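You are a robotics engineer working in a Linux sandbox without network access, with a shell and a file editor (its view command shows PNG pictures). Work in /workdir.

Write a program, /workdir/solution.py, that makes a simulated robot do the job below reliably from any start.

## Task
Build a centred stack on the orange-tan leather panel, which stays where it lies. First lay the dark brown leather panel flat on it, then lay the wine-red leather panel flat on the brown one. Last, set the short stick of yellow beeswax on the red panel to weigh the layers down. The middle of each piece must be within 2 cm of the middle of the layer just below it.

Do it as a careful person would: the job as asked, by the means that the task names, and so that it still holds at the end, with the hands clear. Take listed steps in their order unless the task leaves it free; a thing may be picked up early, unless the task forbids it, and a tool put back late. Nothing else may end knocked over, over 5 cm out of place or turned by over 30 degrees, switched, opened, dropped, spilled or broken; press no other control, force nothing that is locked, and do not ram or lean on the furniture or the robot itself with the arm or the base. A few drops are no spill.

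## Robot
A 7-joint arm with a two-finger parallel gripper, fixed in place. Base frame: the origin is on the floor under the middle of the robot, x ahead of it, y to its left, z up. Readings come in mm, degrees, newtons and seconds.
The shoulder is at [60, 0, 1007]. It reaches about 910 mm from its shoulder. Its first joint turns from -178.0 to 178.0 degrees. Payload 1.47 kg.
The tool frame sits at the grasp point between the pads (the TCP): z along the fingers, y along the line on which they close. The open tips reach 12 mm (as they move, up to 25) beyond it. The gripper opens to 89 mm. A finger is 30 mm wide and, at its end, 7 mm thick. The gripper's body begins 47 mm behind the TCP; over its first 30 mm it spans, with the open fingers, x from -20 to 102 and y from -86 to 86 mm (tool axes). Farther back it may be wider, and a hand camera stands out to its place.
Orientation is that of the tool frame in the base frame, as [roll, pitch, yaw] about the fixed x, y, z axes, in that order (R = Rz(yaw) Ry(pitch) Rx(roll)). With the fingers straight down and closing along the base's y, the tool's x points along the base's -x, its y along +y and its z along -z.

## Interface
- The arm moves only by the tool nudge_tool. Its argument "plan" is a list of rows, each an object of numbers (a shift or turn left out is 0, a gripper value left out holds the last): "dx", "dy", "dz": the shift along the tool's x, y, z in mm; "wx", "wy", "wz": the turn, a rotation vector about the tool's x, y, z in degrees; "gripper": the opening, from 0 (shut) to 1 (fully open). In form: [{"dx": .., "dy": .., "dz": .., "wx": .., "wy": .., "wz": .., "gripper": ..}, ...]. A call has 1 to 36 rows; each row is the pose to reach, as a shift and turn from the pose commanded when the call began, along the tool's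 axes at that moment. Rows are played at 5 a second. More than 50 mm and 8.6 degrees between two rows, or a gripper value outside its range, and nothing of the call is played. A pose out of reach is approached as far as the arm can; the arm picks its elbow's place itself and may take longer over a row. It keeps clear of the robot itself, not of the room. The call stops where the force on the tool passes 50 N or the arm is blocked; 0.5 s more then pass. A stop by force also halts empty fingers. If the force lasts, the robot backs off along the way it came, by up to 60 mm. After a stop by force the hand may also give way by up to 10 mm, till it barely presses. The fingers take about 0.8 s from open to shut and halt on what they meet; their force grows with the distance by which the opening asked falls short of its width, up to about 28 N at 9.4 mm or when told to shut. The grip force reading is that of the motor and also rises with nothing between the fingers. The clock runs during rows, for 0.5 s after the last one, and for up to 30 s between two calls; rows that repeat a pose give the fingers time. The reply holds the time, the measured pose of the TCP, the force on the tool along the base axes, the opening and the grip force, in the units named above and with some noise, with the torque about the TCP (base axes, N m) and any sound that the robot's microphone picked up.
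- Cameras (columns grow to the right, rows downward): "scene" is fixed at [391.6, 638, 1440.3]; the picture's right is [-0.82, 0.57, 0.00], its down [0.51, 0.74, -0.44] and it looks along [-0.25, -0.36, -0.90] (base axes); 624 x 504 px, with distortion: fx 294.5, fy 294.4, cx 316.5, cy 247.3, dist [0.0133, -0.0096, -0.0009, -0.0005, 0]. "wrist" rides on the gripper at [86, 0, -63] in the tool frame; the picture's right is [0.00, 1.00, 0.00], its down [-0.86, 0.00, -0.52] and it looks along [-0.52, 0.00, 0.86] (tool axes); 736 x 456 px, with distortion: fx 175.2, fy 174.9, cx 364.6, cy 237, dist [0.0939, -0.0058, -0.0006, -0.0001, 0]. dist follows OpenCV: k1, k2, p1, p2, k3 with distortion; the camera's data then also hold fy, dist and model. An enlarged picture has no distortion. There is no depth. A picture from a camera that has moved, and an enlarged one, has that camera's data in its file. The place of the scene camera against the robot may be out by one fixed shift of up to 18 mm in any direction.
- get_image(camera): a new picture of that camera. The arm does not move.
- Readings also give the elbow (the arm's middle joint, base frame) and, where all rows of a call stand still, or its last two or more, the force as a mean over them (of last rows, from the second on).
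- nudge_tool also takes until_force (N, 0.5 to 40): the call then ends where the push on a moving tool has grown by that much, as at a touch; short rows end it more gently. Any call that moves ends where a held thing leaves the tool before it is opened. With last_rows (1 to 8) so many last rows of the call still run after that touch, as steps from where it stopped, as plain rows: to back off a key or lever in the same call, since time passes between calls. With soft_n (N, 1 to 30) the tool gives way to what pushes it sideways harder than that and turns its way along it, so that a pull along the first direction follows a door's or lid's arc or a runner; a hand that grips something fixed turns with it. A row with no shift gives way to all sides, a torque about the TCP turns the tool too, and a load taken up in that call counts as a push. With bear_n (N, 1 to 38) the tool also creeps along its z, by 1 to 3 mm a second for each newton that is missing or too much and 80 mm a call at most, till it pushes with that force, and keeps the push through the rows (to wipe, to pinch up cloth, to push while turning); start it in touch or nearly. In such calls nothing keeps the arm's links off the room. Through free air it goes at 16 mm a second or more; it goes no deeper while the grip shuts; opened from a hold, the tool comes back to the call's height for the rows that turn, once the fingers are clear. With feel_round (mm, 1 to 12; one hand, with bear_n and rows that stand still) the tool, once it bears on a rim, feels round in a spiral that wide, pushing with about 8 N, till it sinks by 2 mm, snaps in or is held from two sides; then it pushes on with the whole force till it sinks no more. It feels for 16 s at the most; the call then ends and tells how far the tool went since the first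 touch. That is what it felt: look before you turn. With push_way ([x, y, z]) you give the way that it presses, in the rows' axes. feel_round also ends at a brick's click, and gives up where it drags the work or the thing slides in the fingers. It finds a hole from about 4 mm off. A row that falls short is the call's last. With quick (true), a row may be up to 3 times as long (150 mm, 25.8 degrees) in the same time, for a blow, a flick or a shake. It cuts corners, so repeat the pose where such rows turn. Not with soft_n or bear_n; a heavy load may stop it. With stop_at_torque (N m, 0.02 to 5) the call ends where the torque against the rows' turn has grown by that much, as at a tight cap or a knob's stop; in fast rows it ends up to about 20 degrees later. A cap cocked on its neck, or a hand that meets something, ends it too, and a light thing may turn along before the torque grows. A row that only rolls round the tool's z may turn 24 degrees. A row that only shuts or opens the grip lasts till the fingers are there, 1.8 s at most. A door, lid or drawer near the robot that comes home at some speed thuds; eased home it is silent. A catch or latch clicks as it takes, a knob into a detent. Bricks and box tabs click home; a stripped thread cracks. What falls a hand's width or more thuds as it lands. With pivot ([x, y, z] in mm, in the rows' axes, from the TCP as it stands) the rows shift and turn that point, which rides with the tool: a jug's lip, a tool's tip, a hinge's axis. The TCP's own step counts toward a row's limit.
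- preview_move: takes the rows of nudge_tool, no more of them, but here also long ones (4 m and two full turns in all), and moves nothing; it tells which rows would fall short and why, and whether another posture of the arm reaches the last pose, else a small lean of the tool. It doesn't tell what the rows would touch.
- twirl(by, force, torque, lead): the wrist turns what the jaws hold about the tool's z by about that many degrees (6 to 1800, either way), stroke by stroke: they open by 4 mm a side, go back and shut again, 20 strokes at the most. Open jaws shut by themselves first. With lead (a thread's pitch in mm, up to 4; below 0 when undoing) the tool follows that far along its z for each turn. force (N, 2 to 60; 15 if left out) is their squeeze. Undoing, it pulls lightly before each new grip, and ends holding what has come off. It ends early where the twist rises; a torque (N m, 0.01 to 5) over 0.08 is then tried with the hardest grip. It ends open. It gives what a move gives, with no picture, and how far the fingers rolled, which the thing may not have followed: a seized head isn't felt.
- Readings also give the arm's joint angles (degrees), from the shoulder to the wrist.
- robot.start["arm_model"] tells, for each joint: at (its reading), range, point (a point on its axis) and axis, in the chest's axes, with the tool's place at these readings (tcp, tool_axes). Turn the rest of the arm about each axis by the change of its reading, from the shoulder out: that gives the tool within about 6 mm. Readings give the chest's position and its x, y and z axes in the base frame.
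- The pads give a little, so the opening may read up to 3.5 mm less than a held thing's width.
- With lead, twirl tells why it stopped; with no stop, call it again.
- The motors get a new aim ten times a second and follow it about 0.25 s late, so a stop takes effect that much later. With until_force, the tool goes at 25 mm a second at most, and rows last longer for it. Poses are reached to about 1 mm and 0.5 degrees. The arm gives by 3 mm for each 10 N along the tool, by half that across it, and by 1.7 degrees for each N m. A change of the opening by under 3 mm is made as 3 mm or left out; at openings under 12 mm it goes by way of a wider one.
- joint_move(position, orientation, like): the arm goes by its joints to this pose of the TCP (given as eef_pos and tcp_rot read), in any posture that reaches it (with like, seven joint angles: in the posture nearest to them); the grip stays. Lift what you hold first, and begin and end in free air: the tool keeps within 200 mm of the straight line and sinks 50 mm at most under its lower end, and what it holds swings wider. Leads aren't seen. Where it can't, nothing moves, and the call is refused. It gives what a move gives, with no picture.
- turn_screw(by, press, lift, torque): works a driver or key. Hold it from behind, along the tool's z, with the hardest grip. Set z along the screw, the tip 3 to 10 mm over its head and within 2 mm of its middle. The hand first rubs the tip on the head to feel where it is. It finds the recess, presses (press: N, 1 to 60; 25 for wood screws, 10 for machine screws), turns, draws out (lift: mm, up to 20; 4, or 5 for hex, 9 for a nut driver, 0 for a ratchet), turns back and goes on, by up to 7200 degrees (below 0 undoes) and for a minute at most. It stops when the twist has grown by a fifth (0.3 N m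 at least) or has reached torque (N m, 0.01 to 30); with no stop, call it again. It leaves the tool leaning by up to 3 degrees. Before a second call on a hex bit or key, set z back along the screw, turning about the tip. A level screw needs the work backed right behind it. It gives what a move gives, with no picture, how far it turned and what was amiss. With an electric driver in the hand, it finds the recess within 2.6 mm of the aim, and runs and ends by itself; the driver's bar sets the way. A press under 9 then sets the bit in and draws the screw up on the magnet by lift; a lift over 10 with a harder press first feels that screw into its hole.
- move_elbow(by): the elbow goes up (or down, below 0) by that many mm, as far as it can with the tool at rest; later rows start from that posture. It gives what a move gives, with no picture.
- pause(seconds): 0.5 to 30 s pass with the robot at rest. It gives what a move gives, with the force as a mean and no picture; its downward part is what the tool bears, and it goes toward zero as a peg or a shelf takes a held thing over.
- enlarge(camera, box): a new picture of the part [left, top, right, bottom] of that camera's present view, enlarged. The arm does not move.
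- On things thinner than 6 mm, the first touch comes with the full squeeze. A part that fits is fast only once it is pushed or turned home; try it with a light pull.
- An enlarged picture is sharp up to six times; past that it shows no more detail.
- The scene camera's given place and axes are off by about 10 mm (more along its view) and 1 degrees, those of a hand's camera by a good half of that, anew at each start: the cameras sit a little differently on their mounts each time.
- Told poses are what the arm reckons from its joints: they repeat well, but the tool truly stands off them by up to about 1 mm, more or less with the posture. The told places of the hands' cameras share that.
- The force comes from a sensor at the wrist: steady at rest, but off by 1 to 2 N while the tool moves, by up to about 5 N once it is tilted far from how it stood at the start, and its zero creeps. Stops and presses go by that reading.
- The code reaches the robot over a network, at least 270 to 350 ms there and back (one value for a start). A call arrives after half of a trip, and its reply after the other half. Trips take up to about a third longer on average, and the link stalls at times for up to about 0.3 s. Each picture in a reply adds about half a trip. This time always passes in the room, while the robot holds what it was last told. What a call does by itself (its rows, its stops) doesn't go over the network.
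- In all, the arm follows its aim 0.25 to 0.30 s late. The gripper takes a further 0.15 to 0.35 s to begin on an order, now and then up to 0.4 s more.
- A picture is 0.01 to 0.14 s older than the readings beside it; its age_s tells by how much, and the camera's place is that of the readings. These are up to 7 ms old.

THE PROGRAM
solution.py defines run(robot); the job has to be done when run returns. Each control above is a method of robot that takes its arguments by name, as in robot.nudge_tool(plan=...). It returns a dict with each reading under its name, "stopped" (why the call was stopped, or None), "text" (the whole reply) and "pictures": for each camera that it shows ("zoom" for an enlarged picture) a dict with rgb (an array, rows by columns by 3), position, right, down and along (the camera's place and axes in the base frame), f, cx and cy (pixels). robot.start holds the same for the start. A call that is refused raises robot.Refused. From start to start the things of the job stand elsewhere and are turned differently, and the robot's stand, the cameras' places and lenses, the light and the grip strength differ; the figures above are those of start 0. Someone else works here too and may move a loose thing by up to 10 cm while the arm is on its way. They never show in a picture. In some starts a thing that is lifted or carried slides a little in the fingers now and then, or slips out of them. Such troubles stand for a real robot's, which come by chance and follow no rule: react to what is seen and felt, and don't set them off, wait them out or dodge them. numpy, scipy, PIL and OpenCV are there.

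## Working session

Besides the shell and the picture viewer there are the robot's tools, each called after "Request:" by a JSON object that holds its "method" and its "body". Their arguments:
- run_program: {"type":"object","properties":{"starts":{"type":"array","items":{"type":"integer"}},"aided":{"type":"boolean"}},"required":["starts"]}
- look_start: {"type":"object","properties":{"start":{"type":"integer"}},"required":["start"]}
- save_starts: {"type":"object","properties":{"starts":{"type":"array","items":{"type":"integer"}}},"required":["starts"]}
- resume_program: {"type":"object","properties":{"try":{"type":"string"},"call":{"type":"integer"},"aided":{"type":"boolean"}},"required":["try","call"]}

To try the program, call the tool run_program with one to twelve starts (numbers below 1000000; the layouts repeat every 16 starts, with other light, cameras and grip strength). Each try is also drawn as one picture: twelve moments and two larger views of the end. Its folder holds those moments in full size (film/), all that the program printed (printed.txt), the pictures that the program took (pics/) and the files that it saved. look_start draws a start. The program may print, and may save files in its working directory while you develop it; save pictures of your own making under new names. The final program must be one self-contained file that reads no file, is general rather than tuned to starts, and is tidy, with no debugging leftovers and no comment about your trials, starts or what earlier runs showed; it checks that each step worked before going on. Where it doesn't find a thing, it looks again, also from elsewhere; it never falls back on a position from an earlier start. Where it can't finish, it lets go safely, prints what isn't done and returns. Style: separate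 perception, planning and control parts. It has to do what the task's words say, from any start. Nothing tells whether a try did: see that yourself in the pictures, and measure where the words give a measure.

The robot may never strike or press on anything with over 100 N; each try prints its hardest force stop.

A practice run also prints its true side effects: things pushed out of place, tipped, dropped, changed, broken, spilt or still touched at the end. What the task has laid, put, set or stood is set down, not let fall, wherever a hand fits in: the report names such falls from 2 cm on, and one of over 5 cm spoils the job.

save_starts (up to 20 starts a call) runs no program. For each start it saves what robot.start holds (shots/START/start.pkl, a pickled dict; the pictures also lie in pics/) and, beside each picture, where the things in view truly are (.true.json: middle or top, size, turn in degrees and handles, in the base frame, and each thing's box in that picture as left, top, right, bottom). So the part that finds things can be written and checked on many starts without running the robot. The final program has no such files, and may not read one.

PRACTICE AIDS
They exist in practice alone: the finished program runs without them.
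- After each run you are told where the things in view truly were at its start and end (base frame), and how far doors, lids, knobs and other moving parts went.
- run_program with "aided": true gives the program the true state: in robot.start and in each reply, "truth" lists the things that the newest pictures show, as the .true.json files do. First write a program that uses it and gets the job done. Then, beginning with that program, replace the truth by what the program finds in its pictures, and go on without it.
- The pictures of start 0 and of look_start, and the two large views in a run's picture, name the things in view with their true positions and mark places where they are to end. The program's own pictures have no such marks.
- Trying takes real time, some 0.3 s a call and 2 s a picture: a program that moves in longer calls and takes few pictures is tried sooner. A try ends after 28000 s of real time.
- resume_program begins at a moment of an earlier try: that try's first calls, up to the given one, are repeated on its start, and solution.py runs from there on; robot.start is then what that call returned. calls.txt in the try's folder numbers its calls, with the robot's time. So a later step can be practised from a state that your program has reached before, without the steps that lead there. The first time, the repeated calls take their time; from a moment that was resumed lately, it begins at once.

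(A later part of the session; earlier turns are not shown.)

Request:
{"method": "run_program", "body": {"starts": [3008,3009,3010,3011,3012,3013,3014,3015]}}

```text
start 3008: the program ran to its end; ended at 171 s after 82 calls; force stops 0; side effects: none; picture: runs/036_start3008/film.png
truly, at the start (base frame, mm): stiff leather panel middle [496.0, 363.0, 761.0], turned 176.0 degrees; stiff leather panel middle [607.0, 440.0, 761.0], turned -106.0 degrees; stiff leather panel middle [669.0, 235.0, 761.0], turned -175.0 degrees; beeswax block middle [382.0, 441.0, 770.0], turned -8.0 degrees; nail brush middle [385.0, 232.0, 777.0], turned -90.0 degrees; empty bobbin middle [500.0, 152.0, 766.0], turned -100.0 degrees; empty bobbin middle [550.0, 152.0, 766.0], turned -140.0 degrees; job card middle [532.0, 53.0, 761.0], turned -176.0 degrees; empty bobbin middle [600.0, 152.0, 766.0], turned 180.0 degrees; felt dauber middle [385.0, 362.0, 787.0], turned 180.0 degrees; stiff leather panel middle [585.0, 282.0, 761.0], turned 178.0 degrees; ink pad middle [415.0, -48.0, 768.0], turned 180.0 degrees; rubber stamp middle [580.0, -68.0, 799.0], turned -100.0 degrees; zip tape middle [735.0, 153.0, 762.0], turned to 0.0 degrees (shut 0.0, open 100.0); zip tape middle [730.0, 95.0, 762.0], turned to -0.0 degrees (shut 0.0, open 100.0); two-way coil zip middle [740.0, 213.0, 764.0], turned 180.0 degrees
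truly, at the end (base frame, mm): stiff leather panel middle [613.0, 440.0, 764.0], turned 74.0 degrees; stiff leather panel middle [607.0, 440.0, 761.0], turned -106.0 degrees; stiff leather panel middle [616.0, 447.0, 767.0], turned 74.0 degrees; beeswax block middle [617.0, 446.0, 779.0], turned -17.0 degrees; zip tape middle [759.0, 391.0, 762.0], turned to 0.0 degrees (shut 0.0, open 100.0); zip slider middle [759.0, 388.0, 762.0], slid to -0.0 (shut 0.0, open 312.0); zip pull middle [759.0, 376.0, 765.0], turned to -0.0 degrees (shut 0.0, open 165.0); zip tape middle [791.0, 414.0, 764.0], turned to 0.0 degrees (shut 0.0, open 100.0); stiff leather panel middle [585.0, 282.0, 761.0], turned 178.0 degrees; zip tape middle [756.0, 330.0, 761.0], turned to 0.0 degrees (shut 0.0, open 100.0); zip pull middle [814.0, 434.0, 765.0], turned to -0.0 degrees (shut 0.0, open 165.0); zip slider middle [813.0, 424.0, 762.0], slid to -0.0 (shut 0.0, open 364.0); zip tape middle [789.0, 346.0, 763.0], turned to -0.0 degrees (shut 0.0, open 100.0); zip tape middle [815.0, 409.0, 763.0], turned to -0.0 degrees (shut 0.0, open 100.0); zip pull middle [833.0, 452.0, 765.0], turned to -0.0 degrees (shut 0.0, open 165.0); zip tape middle [811.0, 349.0, 762.0], turned to 0.0 degrees (shut 0.0, open 100.0)
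truly, parts that move: zip tape turns from 0 (shut) to 100 (open) degrees: 0 at the start, 0 to 0 on the way, 0 at the end; zip tape turns from 0 (shut) to 100 (open) degrees: -0 at the start, -0 to -0 on the way, -0 at the end; zip tape turns from 0 (shut) to 100 (open) degrees: 0 at the start, 0 to 0 on the way, 0 at the end; zip tape turns from 0 (shut) to 100 (open) degrees: 0 at the start, 0 to 0 on the way, 0 at the end; zip tape turns from 0 (shut) to 100 (open) degrees: -0 at the start, -0 to -0 on the way, -0 at the end; zip tape turns from 0 (shut) to 100 (open) degrees: -0 at the start, -0 to -0 on the way, -0 at the end; zip tape turns from 0 (shut) to 100 (open) degrees: 0 at the start, 0 to 0 on the way, 0 at the end; zip pull turns from 0 (shut) to 165 (open) degrees: -0 at the start, -0 to -0 on the way, -0 at the end
The brown panel lies 5 mm off the middle of the orange panel.
The red panel lies 8 mm off the middle of the brown panel.
The beeswax lies 2 mm off the middle of the red panel.

start 3009: the program ran to its end; ended at 177 s after 88 calls; force stops 0; side effects: none; picture: runs/036_start3009/film.png
truly, at the start (base frame, mm): stiff leather panel middle [144.0, 556.0, 761.0], turned -139.0 degrees; stiff leather panel middle [245.0, 693.0, 761.0], turned -132.0 degrees; stiff leather panel middle [377.0, 559.0, 761.0], turned -130.0 degrees; beeswax block middle [30.0, 528.0, 770.0], turned -124.0 degrees; empty bobbin middle [416.0, 291.0, 766.0], turned -55.0 degrees; job card middle [508.0, 244.0, 761.0], turned -131.0 degrees; ink pad middle [497.0, 90.0, 768.0], turned -135.0 degrees; empty bobbin middle [451.0, 327.0, 766.0], turned -95.0 degrees; nail brush middle [278.0, 267.0, 777.0], turned -45.0 degrees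; empty bobbin middle [486.0, 362.0, 766.0], turned -135.0 degrees; rubber stamp middle [628.0, 192.0, 799.0], turned -55.0 degrees; stiff leather panel middle [384.0, 443.0, 761.0], turned -137.0 degrees; felt dauber middle [186.0, 359.0, 787.0], turned -135.0 degrees; zip tape middle [526.0, 499.0, 763.0], turned to -0.0 degrees (shut 0.0, open 100.0); lower zip slider middle [528.0, 498.0, 762.0], slid to -0.0 (shut 0.0, open 344.0); zip tape middle [485.0, 548.0, 762.0], turned to -0.0 degrees (shut 0.0, open 100.0)
truly, at the end (base frame, mm): stiff leather panel middle [244.0, 694.0, 767.0], turned -132.0 degrees; beeswax block middle [244.0, 695.0, 779.0], turned -62.0 degrees; zip pull middle [306.0, 768.0, 765.0], turned to -0.0 degrees (shut 0.0, open 165.0); zip slider middle [298.0, 776.0, 762.0], slid to -0.0 (shut 0.0, open 312.0); zip tape middle [295.0, 778.0, 762.0], turned to 0.0 degrees (shut 0.0, open 100.0); zip tape middle [336.0, 733.0, 761.0], turned to 0.0 degrees (shut 0.0, open 100.0); zip tape middle [349.0, 767.0, 763.0], turned to -0.0 degrees (shut 0.0, open 100.0); zip tape middle [302.0, 817.0, 764.0], turned to 0.0 degrees (shut 0.0, open 100.0); zip tape middle [373.0, 686.0, 762.0], turned to -0.0 degrees (shut 0.0, open 100.0); zip tape middle [362.0, 785.0, 762.0], turned to 0.0 degrees (shut 0.0, open 100.0); zip tape middle [322.0, 831.0, 763.0], turned to -0.0 degrees (shut 0.0, open 100.0); fine metal zip middle [393.0, 722.0, 764.0], turned -135.0 degrees; zip slider middle [311.0, 839.0, 762.0], slid to -0.0 (shut 0.0, open 364.0); zip pull middle [304.0, 848.0, 765.0], turned to -0.0 degrees (shut 0.0, open 165.0); zip tape middle [366.0, 805.0, 761.0], turned to 0.1 degrees (shut 0.0, open 100.0); zip tape middle [403.0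, 739.0, 762.0], turned to -0.0 degrees (shut 0.0, open 100.0)
truly, parts that move: zip tape turns from 0 (shut) to 100 (open) degrees: -0 at the start, -0 to -0 on the way, -0 at the end; lower zip slider slides from 0 (shut) to 344 (open) mm: -0 at the start, -0 to -0 on the way, -0 at the end; zip tape turns from 0 (shut) to 100 (open) degrees: -0 at the start, -0 to -0 on the way, -0 at the end; zip pull turns from 0 (shut) to 165 (open) degrees: -0 at the start, -0 to -0 on the way, -0 at the end; zip tape turns from 0 (shut) to 100 (open) degrees: 0 at the start, 0 to 0 on the way, 0 at the end; zip tape turns from 0 (shut) to 100 (open) degrees: 0 at the start, 0 to 0 on the way, 0 at the end; zip tape turns from 0 (shut) to 100 (open) degrees: -0 at the start, -0 to -0 on the way, -0 at the end; zip tape turns from 0 (shut) to 100 (open) degrees: -0 at the start, -0 to -0 on the way, -0 at the end
The brown panel lies 1 mm off the middle of the orange panel.
The red panel lies 1 mm off the middle of the brown panel.
The beeswax lies 2 mm off the middle of the red panel.

start 3010: the program ran to its end; ended at 209 s after 104 calls; force stops 0; side effects: none; picture: runs/036_start3010/film.png
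truly, at the start (base frame, mm): stiff leather panel middle [186.0, 500.0, 761.0], turned -139.0 degrees; stiff leather panel middle [158.0, 747.0, 761.0], turned 117.0 degrees; stiff leather panel middle [432.0, 510.0, 761.0], turned -130.0 degrees; beeswax block middle [39.0, 556.0, 770.0], turned -118.0 degrees; felt dauber middle [124.0, 421.0, 787.0], turned -135.0 degrees; nail brush middle [216.0, 329.0, 777.0], turned -45.0 degrees; empty bobbin middle [353.0, 354.0, 766.0], turned -55.0 degrees; stiff leather panel middle [322.0, 506.0, 761.0], turned -137.0 degrees; empty bobbin middle [389.0, 389.0, 766.0], turned -95.0 degrees; empty bobbin middle [424.0, 424.0, 766.0], turned -135.0 degrees
truly, at the end (base frame, mm): stiff leather panel middle [157.0, 748.0, 764.0], turned 117.0 degrees; stiff leather panel middle [158.0, 747.0, 761.0], turned 117.0 degrees; stiff leather panel middle [157.0, 748.0, 767.0], turned -63.0 degrees; beeswax block middle [157.0, 748.0, 779.0], turned -123.0 degrees; zip tape middle [260.0, 813.0, 762.0], turned to 0.0 degrees (shut 0.0, open 100.0); zip slider middle [262.0, 811.0, 762.0], slid to -0.0 (shut 0.0, open 312.0); zip pull middle [270.0, 803.0, 765.0], turned to -0.0 degrees (shut 0.0, open 165.0); zip tape middle [300.0, 768.0, 761.0], turned to 0.0 degrees (shut 0.0, open 100.0); zip tape middle [266.0, 852.0, 764.0], turned to 0.0 degrees (shut 0.0, open 100.0); zip tape middle [313.0, 803.0, 763.0], turned to -0.0 degrees (shut 0.0, open 100.0); zip pull middle [268.0, 883.0, 765.0], turned to -0.0 degrees (shut 0.0, open 165.0); zip slider middle [275.0, 875.0, 762.0], slid to -0.0 (shut 0.0, open 364.0); zip tape middle [286.0, 866.0, 763.0], turned to -0.0 degrees (shut 0.0, open 100.0); zip tape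 middle [326.0, 820.0, 762.0], turned to 0.0 degrees (shut 0.0, open 100.0); zip tape middle [337.0, 721.0, 762.0], turned to -0.0 degrees (shut 0.0, open 100.0); zip tape middle [293.0, 883.0, 761.0], turned to -0.0 degrees (shut 0.0, open 100.0)
truly, parts that move: zip tape turns from 0 (shut) to 100 (open) degrees: -0 at the start, -0 to -0 on the way, -0 at the end; zip tape turns from 0 (shut) to 100 (open) degrees: 0 at the start, 0 to 0 on the way, 0 at the end; zip pull turns from 0 (shut) to 165 (open) degrees: -0 at the start, -0 to -0 on the way, -0 at the end; zip pull turns from 0 (shut) to 165 (open) degrees: -0 at the start, -0 to -0 on the way, -0 at the end; zip tape turns from 0 (shut) to 100 (open) degrees: -0.1 at the start, -0.1 to -0.1 on the way, -0.1 at the end; zip slider slides from 0 (shut) to 312 (open) mm: -0 at the start, -0 to -0 on the way, -0 at the end; zip tape turns from 0 (shut) to 100 (open) degrees: 0 at the start, 0 to 0 on the way, 0 at the end; zip slider slides from 0 (shut) to 176 (open) mm: 0 at the start, 0 to 0 on the way, 0 at the end
The brown panel lies 1 mm off the middle of the orange panel.
The red panel lies 1 mm off the middle of the brown panel.
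The beeswax lies 1 mm off the middle of the red panel.

start 3011: the program ran to its end; ended at 147 s after 68 calls; force stops 0; side effects: none; picture: runs/036_start3011/film.png
truly, at the start (base frame, mm): stiff leather panel middle [112.0, 485.0, 761.0], turned -139.0 degrees; stiff leather panel middle [214.0, 571.0, 761.0], turned -11.0 degrees; stiff leather panel middle [267.0, 325.0, 761.0], turned -130.0 degrees; beeswax block middle [-5.0, 445.0, 770.0], turned -174.0 degrees; felt dauber middle [142.0, 332.0, 787.0], turned -135.0 degrees; nail brush middle [234.0, 240.0, 777.0], turned -45.0 degrees; stiff leather panel middle [340.0, 416.0, 761.0], turned -137.0 degrees
truly, at the end (base frame, mm): stiff leather panel middle [214.0, 572.0, 764.0], turned 169.0 degrees; stiff leather panel middle [221.0, 572.0, 767.0], turned 164.0 degrees; beeswax block middle [221.0, 573.0, 779.0], turned -107.0 degrees; zip pull middle [306.0, 697.0, 765.0], turned to -0.0 degrees (shut 0.0, open 165.0); zip tape middle [336.0, 662.0, 761.0], turned to 0.0 degrees (shut 0.0, open 100.0); zip slider middle [298.0, 705.0, 762.0], slid to -0.0 (shut 0.0, open 312.0); zip tape middle [295.0, 707.0, 762.0], turned to 0.0 degrees (shut 0.0, open 100.0); zip tape middle [373.0, 615.0, 762.0], turned to -0.0 degrees (shut 0.0, open 100.0); zip tape middle [349.0, 696.0, 763.0], turned to -0.0 degrees (shut 0.0, open 100.0); fine metal zip middle [393.0, 652.0, 764.0], turned -135.0 degrees; zip tape middle [302.0, 746.0, 764.0], turned to 0.0 degrees (shut 0.0, open 100.0); two-way coil zip middle [408.0, 568.0, 764.0], turned -135.0 degrees; zip tape middle [362.0, 714.0, 762.0], turned to 0.0 degrees (shut 0.0, open 100.0); zip tape middle [403.0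, 668.0, 762.0], turned to -0.0 degrees (shut 0.0, open 100.0); zip tape middle [322.0, 760.0, 763.0], turned to -0.0 degrees (shut 0.0, open 100.0); zip pull middle [431.0, 603.0, 768.0], turned to -0.0 degrees (shut 0.0, open 165.0)
truly, parts that move: zip tape turns from 0 (shut) to 100 (open) degrees: -0 at the start, -0 to -0 on the way, -0 at the end; zip tape turns from 0 (shut) to 100 (open) degrees: 0 at the start, 0 to 0 on the way, 0 at the end; zip pull turns from 0 (shut) to 165 (open) degrees: -0 at the start, -0 to -0 on the way, -0 at the end; zip slider slides from 0 (shut) to 312 (open) mm: -0 at the start, -0 to -0 on the way, -0 at the end; zip tape turns from 0 (shut) to 100 (open) degrees: 0 at the start, 0 to 0 on the way, 0 at the end; zip tape turns from 0 (shut) to 100 (open) degrees: -0 at the start, -0 to -0 on the way, -0 at the end; zip tape turns from 0 (shut) to 100 (open) degrees: 0 at the start, 0 to 0 on the way, 0 at the end; zip tape turns from 0 (shut) to 100 (open) degrees: -0 at the start, -0 to -0 on the way, -0 at the end
The brown panel lies 1 mm off the middle of the orange panel.
The red panel lies 6 mm off the middle of the brown panel.
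The beeswax lies 1 mm off the middle of the red panel.

start 3012: the program ran to its end; ended at 158 s after 73 calls; force stops 0; side effects: none; picture: runs/036_start3012/film.png
truly, at the start (base frame, mm): stiff leather panel middle [207.0, 770.0, 761.0], turned -139.0 degrees; stiff leather panel middle [307.0, 669.0, 761.0], turned 75.0 degrees; stiff leather panel middle [254.0, 530.0, 761.0], turned -130.0 degrees; beeswax block middle [105.0, 587.0, 770.0], turned -177.0 degrees; empty bobbin middle [433.0, 344.0, 766.0], turned -55.0 degrees; nail brush middle [296.0, 320.0, 777.0], turned -45.0 degrees; empty bobbin middle [469.0, 380.0, 766.0], turned -95.0 degrees; job card middle [526.0, 297.0, 761.0], turned -131.0 degrees; empty bobbin middle [504.0, 415.0, 766.0], turned -135.0 degrees; ink pad middle [515.0, 143.0, 768.0], turned -135.0 degrees; stiff leather panel middle [402.0, 496.0, 761.0], turned -137.0 degrees; felt dauber middle [204.0, 412.0, 787.0], turned -135.0 degrees; rubber stamp middle [646.0, 245.0, 799.0], turned -55.0 degrees; zip tape middle [562.0, 534.0, 763.0], turned to -0.0 degrees (shut 0.0, open 100.0); lower zip slider middle [563.0, 534.0, 762.0], slid to -0.0 (shut 0.0, open 344.0); zip tape middle [520.0, 584.0, 762.0], turned to -0.0 degrees (shut 0.0, open 100.0)
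truly, at the end (base frame, mm): stiff leather panel middle [307.0, 669.0, 764.0], turned 75.0 degrees; stiff leather panel middle [307.0, 669.0, 761.0], turned 75.0 degrees; stiff leather panel middle [306.0, 669.0, 767.0], turned -105.0 degrees; beeswax block middle [306.0, 669.0, 779.0], turned 165.0 degrees; zip tape middle [408.0, 721.0, 762.0], turned to -0.0 degrees (shut 0.0, open 100.0); zip tape middle [371.0, 768.0, 761.0], turned to 0.0 degrees (shut 0.0, open 100.0); two-way coil zip middle [443.0, 674.0, 764.0], turned -135.0 degrees; zip pull middle [341.0, 803.0, 765.0], turned to -0.0 degrees (shut 0.0, open 165.0); zip slider middle [333.0, 811.0, 762.0], slid to -0.0 (shut 0.0, open 312.0); fine metal zip middle [428.0, 758.0, 764.0], turned -135.0 degrees; zip tape middle [330.0, 813.0, 762.0], turned to 0.0 degrees (shut 0.0, open 100.0); zip tape middle [384.0, 803.0, 763.0], turned to -0.0 degrees (shut 0.0, open 100.0); zip pull middle [466.0, 709.0, 768.0], turned to -0.0 degrees (shut 0.0, open 165.0); zip tape middle [464.0, 708.0, 765.0], turned to -0.1 degrees (shut 0.0, open 100.0); zip slider middle [470.0, 704.0, 765.0], slid to 0.0 (shut 0.0, open 176.0); zip pull middle [476.0, 675.0, 765.0], turned to -0.0 degrees (shut 0.0, open 165.0)
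truly, parts that move: zip tape turns from 0 (shut) to 100 (open) degrees: -0 at the start, -0 to -0 on the way, -0 at the end; lower zip slider slides from 0 (shut) to 344 (open) mm: -0 at the start, -0 to -0 on the way, -0 at the end; zip tape turns from 0 (shut) to 100 (open) degrees: -0 at the start, -0 to -0 on the way, -0 at the end; zip pull turns from 0 (shut) to 165 (open) degrees: -0 at the start, -0 to -0 on the way, -0 at the end; zip slider slides from 0 (shut) to 312 (open) mm: -0 at the start, -0 to -0 on the way, -0 at the end; zip tape turns from 0 (shut) to 100 (open) degrees: 0 at the start, 0 to 0 on the way, 0 at the end; zip tape turns from 0 (shut) to 100 (open) degrees: 0 at the start, 0 to 0 on the way, 0 at the end; zip tape turns from 0 (shut) to 100 (open) degrees: -0 at the start, -0 to -0 on the way, -0 at the end
The brown panel lies 1 mm off the middle of the orange panel.
The red panel lies 1 mm off the middle of the brown panel.
The beeswax lies 1 mm off the middle of the red panel.

start 3013: the program ran to its end; ended at 160 s after 80 calls; force stops 0; side effects: none; picture: runs/036_start3013/film.png
truly, at the start (base frame, mm): stiff leather panel middle [525.0, 219.0, 761.0], turned 176.0 degrees; stiff leather panel middle [464.0, 364.0, 761.0], turned 80.0 degrees; stiff leather panel middle [438.0, 98.0, 761.0], turned -175.0 degrees; beeswax block middle [311.0, 406.0, 770.0], turned -78.0 degrees; nail brush middle [335.0, 32.0, 777.0], turned -90.0 degrees; empty bobbin middle [450.0, -48.0, 766.0], turned -100.0 degrees; empty bobbin middle [500.0, -48.0, 766.0], turned -140.0 degrees; felt dauber middle [335.0, 162.0, 787.0], turned 180.0 degrees; stiff leather panel middle [535.0, 82.0, 761.0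], turned 178.0 degrees; empty bobbin middle [550.0, -48.0, 766.0], turned 180.0 degrees; job card middle [482.0, -147.0, 761.0], turned -176.0 degrees; ink pad middle [365.0, -248.0, 768.0], turned 180.0 degrees; zip tape middle [675.0, 30.0, 763.0], turned to -0.0 degrees (shut 0.0, open 100.0); zip tape middle [680.0, 95.0, 762.0], turned to -0.0 degrees (shut 0.0, open 100.0); rubber stamp middle [530.0, -268.0, 799.0], turned -100.0 degrees; zip tape middle [710.0, 50.0, 762.0], turned to 0.0 degrees (shut 0.0, open 100.0)
truly, at the end (base frame, mm): stiff leather panel middle [464.0, 365.0, 764.0], turned 80.0 degrees; stiff leather panel middle [464.0, 364.0, 761.0], turned 80.0 degrees; stiff leather panel middle [464.0, 363.0, 767.0], turned -100.0 degrees; beeswax block middle [465.0, 363.0, 779.0], turned 169.0 degrees; felt dauber middle [335.0, 162.0, 787.0], turned 180.0 degrees; zip tape middle [706.0, 330.0, 761.0], turned to 0.0 degrees (shut 0.0, open 100.0); zip tape middle [709.0, 391.0, 762.0], turned to 0.0 degrees (shut 0.0, open 100.0); zip tape middle [699.0, 271.0, 762.0], turned to -0.0 degrees (shut 0.0, open 100.0); two-way coil zip middle [690.0, 213.0, 764.0], turned 180.0 degrees; zip tape middle [739.0, 346.0, 763.0], turned to -0.0 degrees (shut 0.0, open 100.0); zip tape middle [741.0, 414.0, 764.0], turned to 0.0 degrees (shut 0.0, open 100.0); fine metal zip middle [739.0, 282.0, 764.0], turned -180.0 degrees; stiff leather panel middle [535.0, 82.0, 761.0], turned 178.0 degrees; zip tape middle [761.0, 349.0, 762.0], turned to 0.0 degrees (shut 0.0, open 100.0); zip tape middle [729.0, 222.0, 765.0], turned to -0.1 degrees (shut 0.0, open 100.0); zip tape middle [757.0, 287.0, 762.0], turned to -0.0 degrees (shut 0.0, open 100.0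)
truly, parts that move: zip tape turns from 0 (shut) to 100 (open) degrees: -0 at the start, -0 to -0 on the way, -0 at the end; zip tape turns from 0 (shut) to 100 (open) degrees: -0 at the start, -0 to -0 on the way, -0 at the end; zip tape turns from 0 (shut) to 100 (open) degrees: 0 at the start, 0 to 0 on the way, 0 at the end; zip tape turns from 0 (shut) to 100 (open) degrees: -0 at the start, -0 to -0 on the way, -0 at the end; zip tape turns from 0 (shut) to 100 (open) degrees: 0 at the start, 0 to 0 on the way, 0 at the end; zip tape turns from 0 (shut) to 100 (open) degrees: 0 at the start, 0 to 0 on the way, 0 at the end; zip tape turns from 0 (shut) to 100 (open) degrees: -0 at the start, -0 to -0 on the way, -0 at the end; zip tape turns from 0 (shut) to 100 (open) degrees: -0.1 at the start, -0.1 to -0.1 on the way, -0.1 at the end
The brown panel lies 0 mm off the middle of the orange panel.
The red panel lies 1 mm off the middle of the brown panel.
The beeswax lies 1 mm off the middle of the red panel.

start 3014: the program ran to its end; ended at 153 s after 72 calls; force stops 0; side effects: none; picture: runs/036_start3014/film.png
truly, at the start (base frame, mm): stiff leather panel middle [162.0, 627.0, 761.0], turned -139.0 degrees; stiff leather panel middle [280.0, 710.0, 761.0], turned -153.0 degrees; stiff leather panel middle [295.0, 433.0, 761.0], turned -130.0 degrees; beeswax block middle [164.0, 484.0, 770.0], turned 43.0 degrees; felt dauber middle [189.0, 426.0, 787.0], turned -135.0 degrees; nail brush middle [281.0, 334.0, 777.0], turned -45.0 degrees; empty bobbin middle [419.0, 359.0, 766.0], turned -55.0 degrees; stiff leather panel middle [387.0, 511.0, 761.0], turned -137.0 degrees; empty bobbin middle [455.0, 394.0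, 766.0], turned -95.0 degrees; empty bobbin middle [490.0, 429.0, 766.0], turned -135.0 degrees; job card middle [512.0, 311.0, 761.0], turned -131.0 degrees; ink pad middle [500.0, 157.0, 768.0], turned -135.0 degrees; zip tape middle [518.0, 593.0, 762.0], turned to 0.0 degrees (shut 0.0, open 100.0); two-way coil zip middle [479.0, 639.0, 764.0], turned -135.0 degrees; zip tape middle [555.0, 548.0, 762.0], turned to -0.0 degrees (shut 0.0, open 100.0); zip tape middle [443.0, 686.0, 762.0], turned to -0.0 degrees (shut 0.0, open 100.0)
truly, at the end (base frame, mm): stiff leather panel middle [280.0, 710.0, 764.0], turned -153.0 degrees; stiff leather panel middle [281.0, 710.0, 767.0], turned -153.0 degrees; beeswax block middle [281.0, 711.0, 779.0], turned 87.0 degrees; zip pull middle [376.0, 768.0, 765.0], turned to -0.0 degrees (shut 0.0, open 165.0); zip tape middle [366.0, 778.0, 762.0], turned to 0.0 degrees (shut 0.0, open 100.0); zip slider middle [368.0, 776.0, 762.0], slid to -0.0 (shut 0.0, open 312.0); zip tape middle [406.0, 733.0, 761.0], turned to 0.0 degrees (shut 0.0, open 100.0); zip tape middle [372.0, 817.0, 764.0], turned to 0.0 degrees (shut 0.0, open 100.0); zip tape middle [419.0, 767.0, 763.0], turned to -0.0 degrees (shut 0.0, open 100.0); zip pull middle [374.0, 848.0, 765.0], turned to -0.0 degrees (shut 0.0, open 165.0); zip slider middle [381.0, 840.0, 762.0], slid to -0.0 (shut 0.0, open 364.0); zip tape middle [392.0, 831.0, 763.0], turned to -0.0 degrees (shut 0.0, open 100.0); zip tape middle [432.0, 785.0, 762.0], turned to 0.0 degrees (shut 0.0, open 100.0); zip tape middle [443.0, 686.0, 762.0], turned to -0.0 degrees (shut 0.0, open 100.0); zip tape middle [399.0, 847.0, 761.0], turned to -0.0 degrees (shut 0.0, open 100.0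); zip slider middle [386.0, 862.0, 762.0], slid to 0.0 (shut 0.0, open 403.0)
truly, parts that move: zip tape turns from 0 (shut) to 100 (open) degrees: 0 at the start, 0 to 0 on the way, 0 at the end; zip tape turns from 0 (shut) to 100 (open) degrees: -0 at the start, -0 to -0 on the way, -0 at the end; zip tape turns from 0 (shut) to 100 (open) degrees: -0 at the start, -0 to -0 on the way, -0 at the end; zip pull turns from 0 (shut) to 165 (open) degrees: -0 at the start, -0 to -0 on the way, -0 at the end; zip slider slides from 0 (shut) to 312 (open) mm: -0 at the start, -0 to -0 on the way, -0 at the end; zip tape turns from 0 (shut) to 100 (open) degrees: 0 at the start, 0 to 0 on the way, 0 at the end; zip tape turns from 0 (shut) to 100 (open) degrees: 0 at the start, 0 to 0 on the way, 0 at the end; zip tape turns from 0 (shut) to 100 (open) degrees: -0 at the start, -0 to -0 on the way, -0 at the end
The brown panel lies 0 mm off the middle of the orange panel.
The red panel lies 1 mm off the middle of the brown panel.
The beeswax lies 2 mm off the middle of the red panel.

start 3015: the program ran to its end; ended at 162 s after 75 calls; force stops 0; side effects: none; picture: runs/036_start3015/film.png
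truly, at the start (base frame, mm): stiff leather panel middle [252.0, 617.0, 761.0], turned -139.0 degrees; stiff leather panel middle [314.0, 680.0, 761.0], turned 39.0 degrees; stiff leather panel middle [293.0, 421.0, 761.0], turned -130.0 degrees; beeswax block middle [88.0, 604.0, 770.0], turned 21.0 degrees; ink pad middle [482.0, 176.0, 768.0], turned -135.0 degrees; job card middle [494.0, 330.0, 761.0], turned -131.0 degrees; empty bobbin middle [401.0, 377.0, 766.0], turned -55.0 degrees; rubber stamp middle [613.0, 278.0, 799.0], turned -55.0 degrees; nail brush middle [263.0, 352.0, 777.0], turned -45.0 degrees; empty bobbin middle [436.0, 412.0, 766.0], turned -95.0 degrees; empty bobbin middle [472.0, 448.0, 766.0], turned -135.0 degrees; felt dauber middle [171.0, 444.0, 787.0], turned -135.0 degrees; stiff leather panel middle [369.0, 529.0, 761.0], turned -137.0 degrees
truly, at the end (base frame, mm): stiff leather panel middle [313.0, 680.0, 764.0], turned -142.0 degrees; stiff leather panel middle [314.0, 680.0, 761.0], turned 39.0 degrees; stiff leather panel middle [313.0, 680.0, 767.0], turned 39.0 degrees; beeswax block middle [313.0, 681.0, 779.0], turned 89.0 degrees; zip tape middle [371.0, 768.0, 761.0], turned to 0.0 degrees (shut 0.0, open 100.0); zip tape middle [408.0, 721.0, 762.0], turned to -0.0 degrees (shut 0.0, open 100.0); zip pull middle [341.0, 803.0, 765.0], turned to -0.0 degrees (shut 0.0, open 165.0); zip slider middle [333.0, 811.0, 762.0], slid to -0.0 (shut 0.0, open 312.0); zip tape middle [331.0, 813.0, 762.0], turned to 0.0 degrees (shut 0.0, open 100.0); fine metal zip middle [428.0, 758.0, 764.0], turned -135.0 degrees; zip tape middle [384.0, 803.0, 763.0], turned to -0.0 degrees (shut 0.0, open 100.0); two-way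 coil zip middle [443.0, 674.0, 764.0], turned -135.0 degrees; zip pull middle [466.0, 709.0, 768.0], turned to -0.0 degrees (shut 0.0, open 165.0); zip tape middle [438.0, 774.0, 762.0], turned to -0.0 degrees (shut 0.0, open 100.0); zip tape middle [464.0, 708.0, 765.0], turned to -0.1 degrees (shut 0.0, open 100.0); zip tape middle [397.0, 820.0, 762.0], turned to 0.0 degrees (shut 0.0, open 100.0)
truly, parts that move: zip tape turns from 0 (shut) to 100 (open) degrees: -0 at the start, -0 to -0 on the way, -0 at the end; zip tape turns from 0 (shut) to 100 (open) degrees: 0 at the start, 0 to 0 on the way, 0 at the end; zip tape turns from 0 (shut) to 100 (open) degrees: 0 at the start, 0 to 0 on the way, 0 at the end; zip tape turns from 0 (shut) to 100 (open) degrees: 0 at the start, 0 to 0 on the way, 0 at the end; zip slider slides from 0 (shut) to 103 (open) mm: 0 at the start, 0 to 0 on the way, 0 at the end; zip pull turns from 0 (shut) to 165 (open) degrees: -0 at the start, -0 to -0 on the way, -0 at the end; zip tape turns from 0 (shut) to 100 (open) degrees: -0 at the start, -0 to -0 on the way, -0 at the end; zip tape turns from 0 (shut) to 100 (open) degrees: -0.1 at the start, -0.1 to -0.1 on the way, -0.1 at the end
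The brown panel lies 0 mm off the middle of the orange panel.
The red panel lies 1 mm off the middle of the brown panel.
The beeswax lies 3 mm off the middle of the red panel.
```

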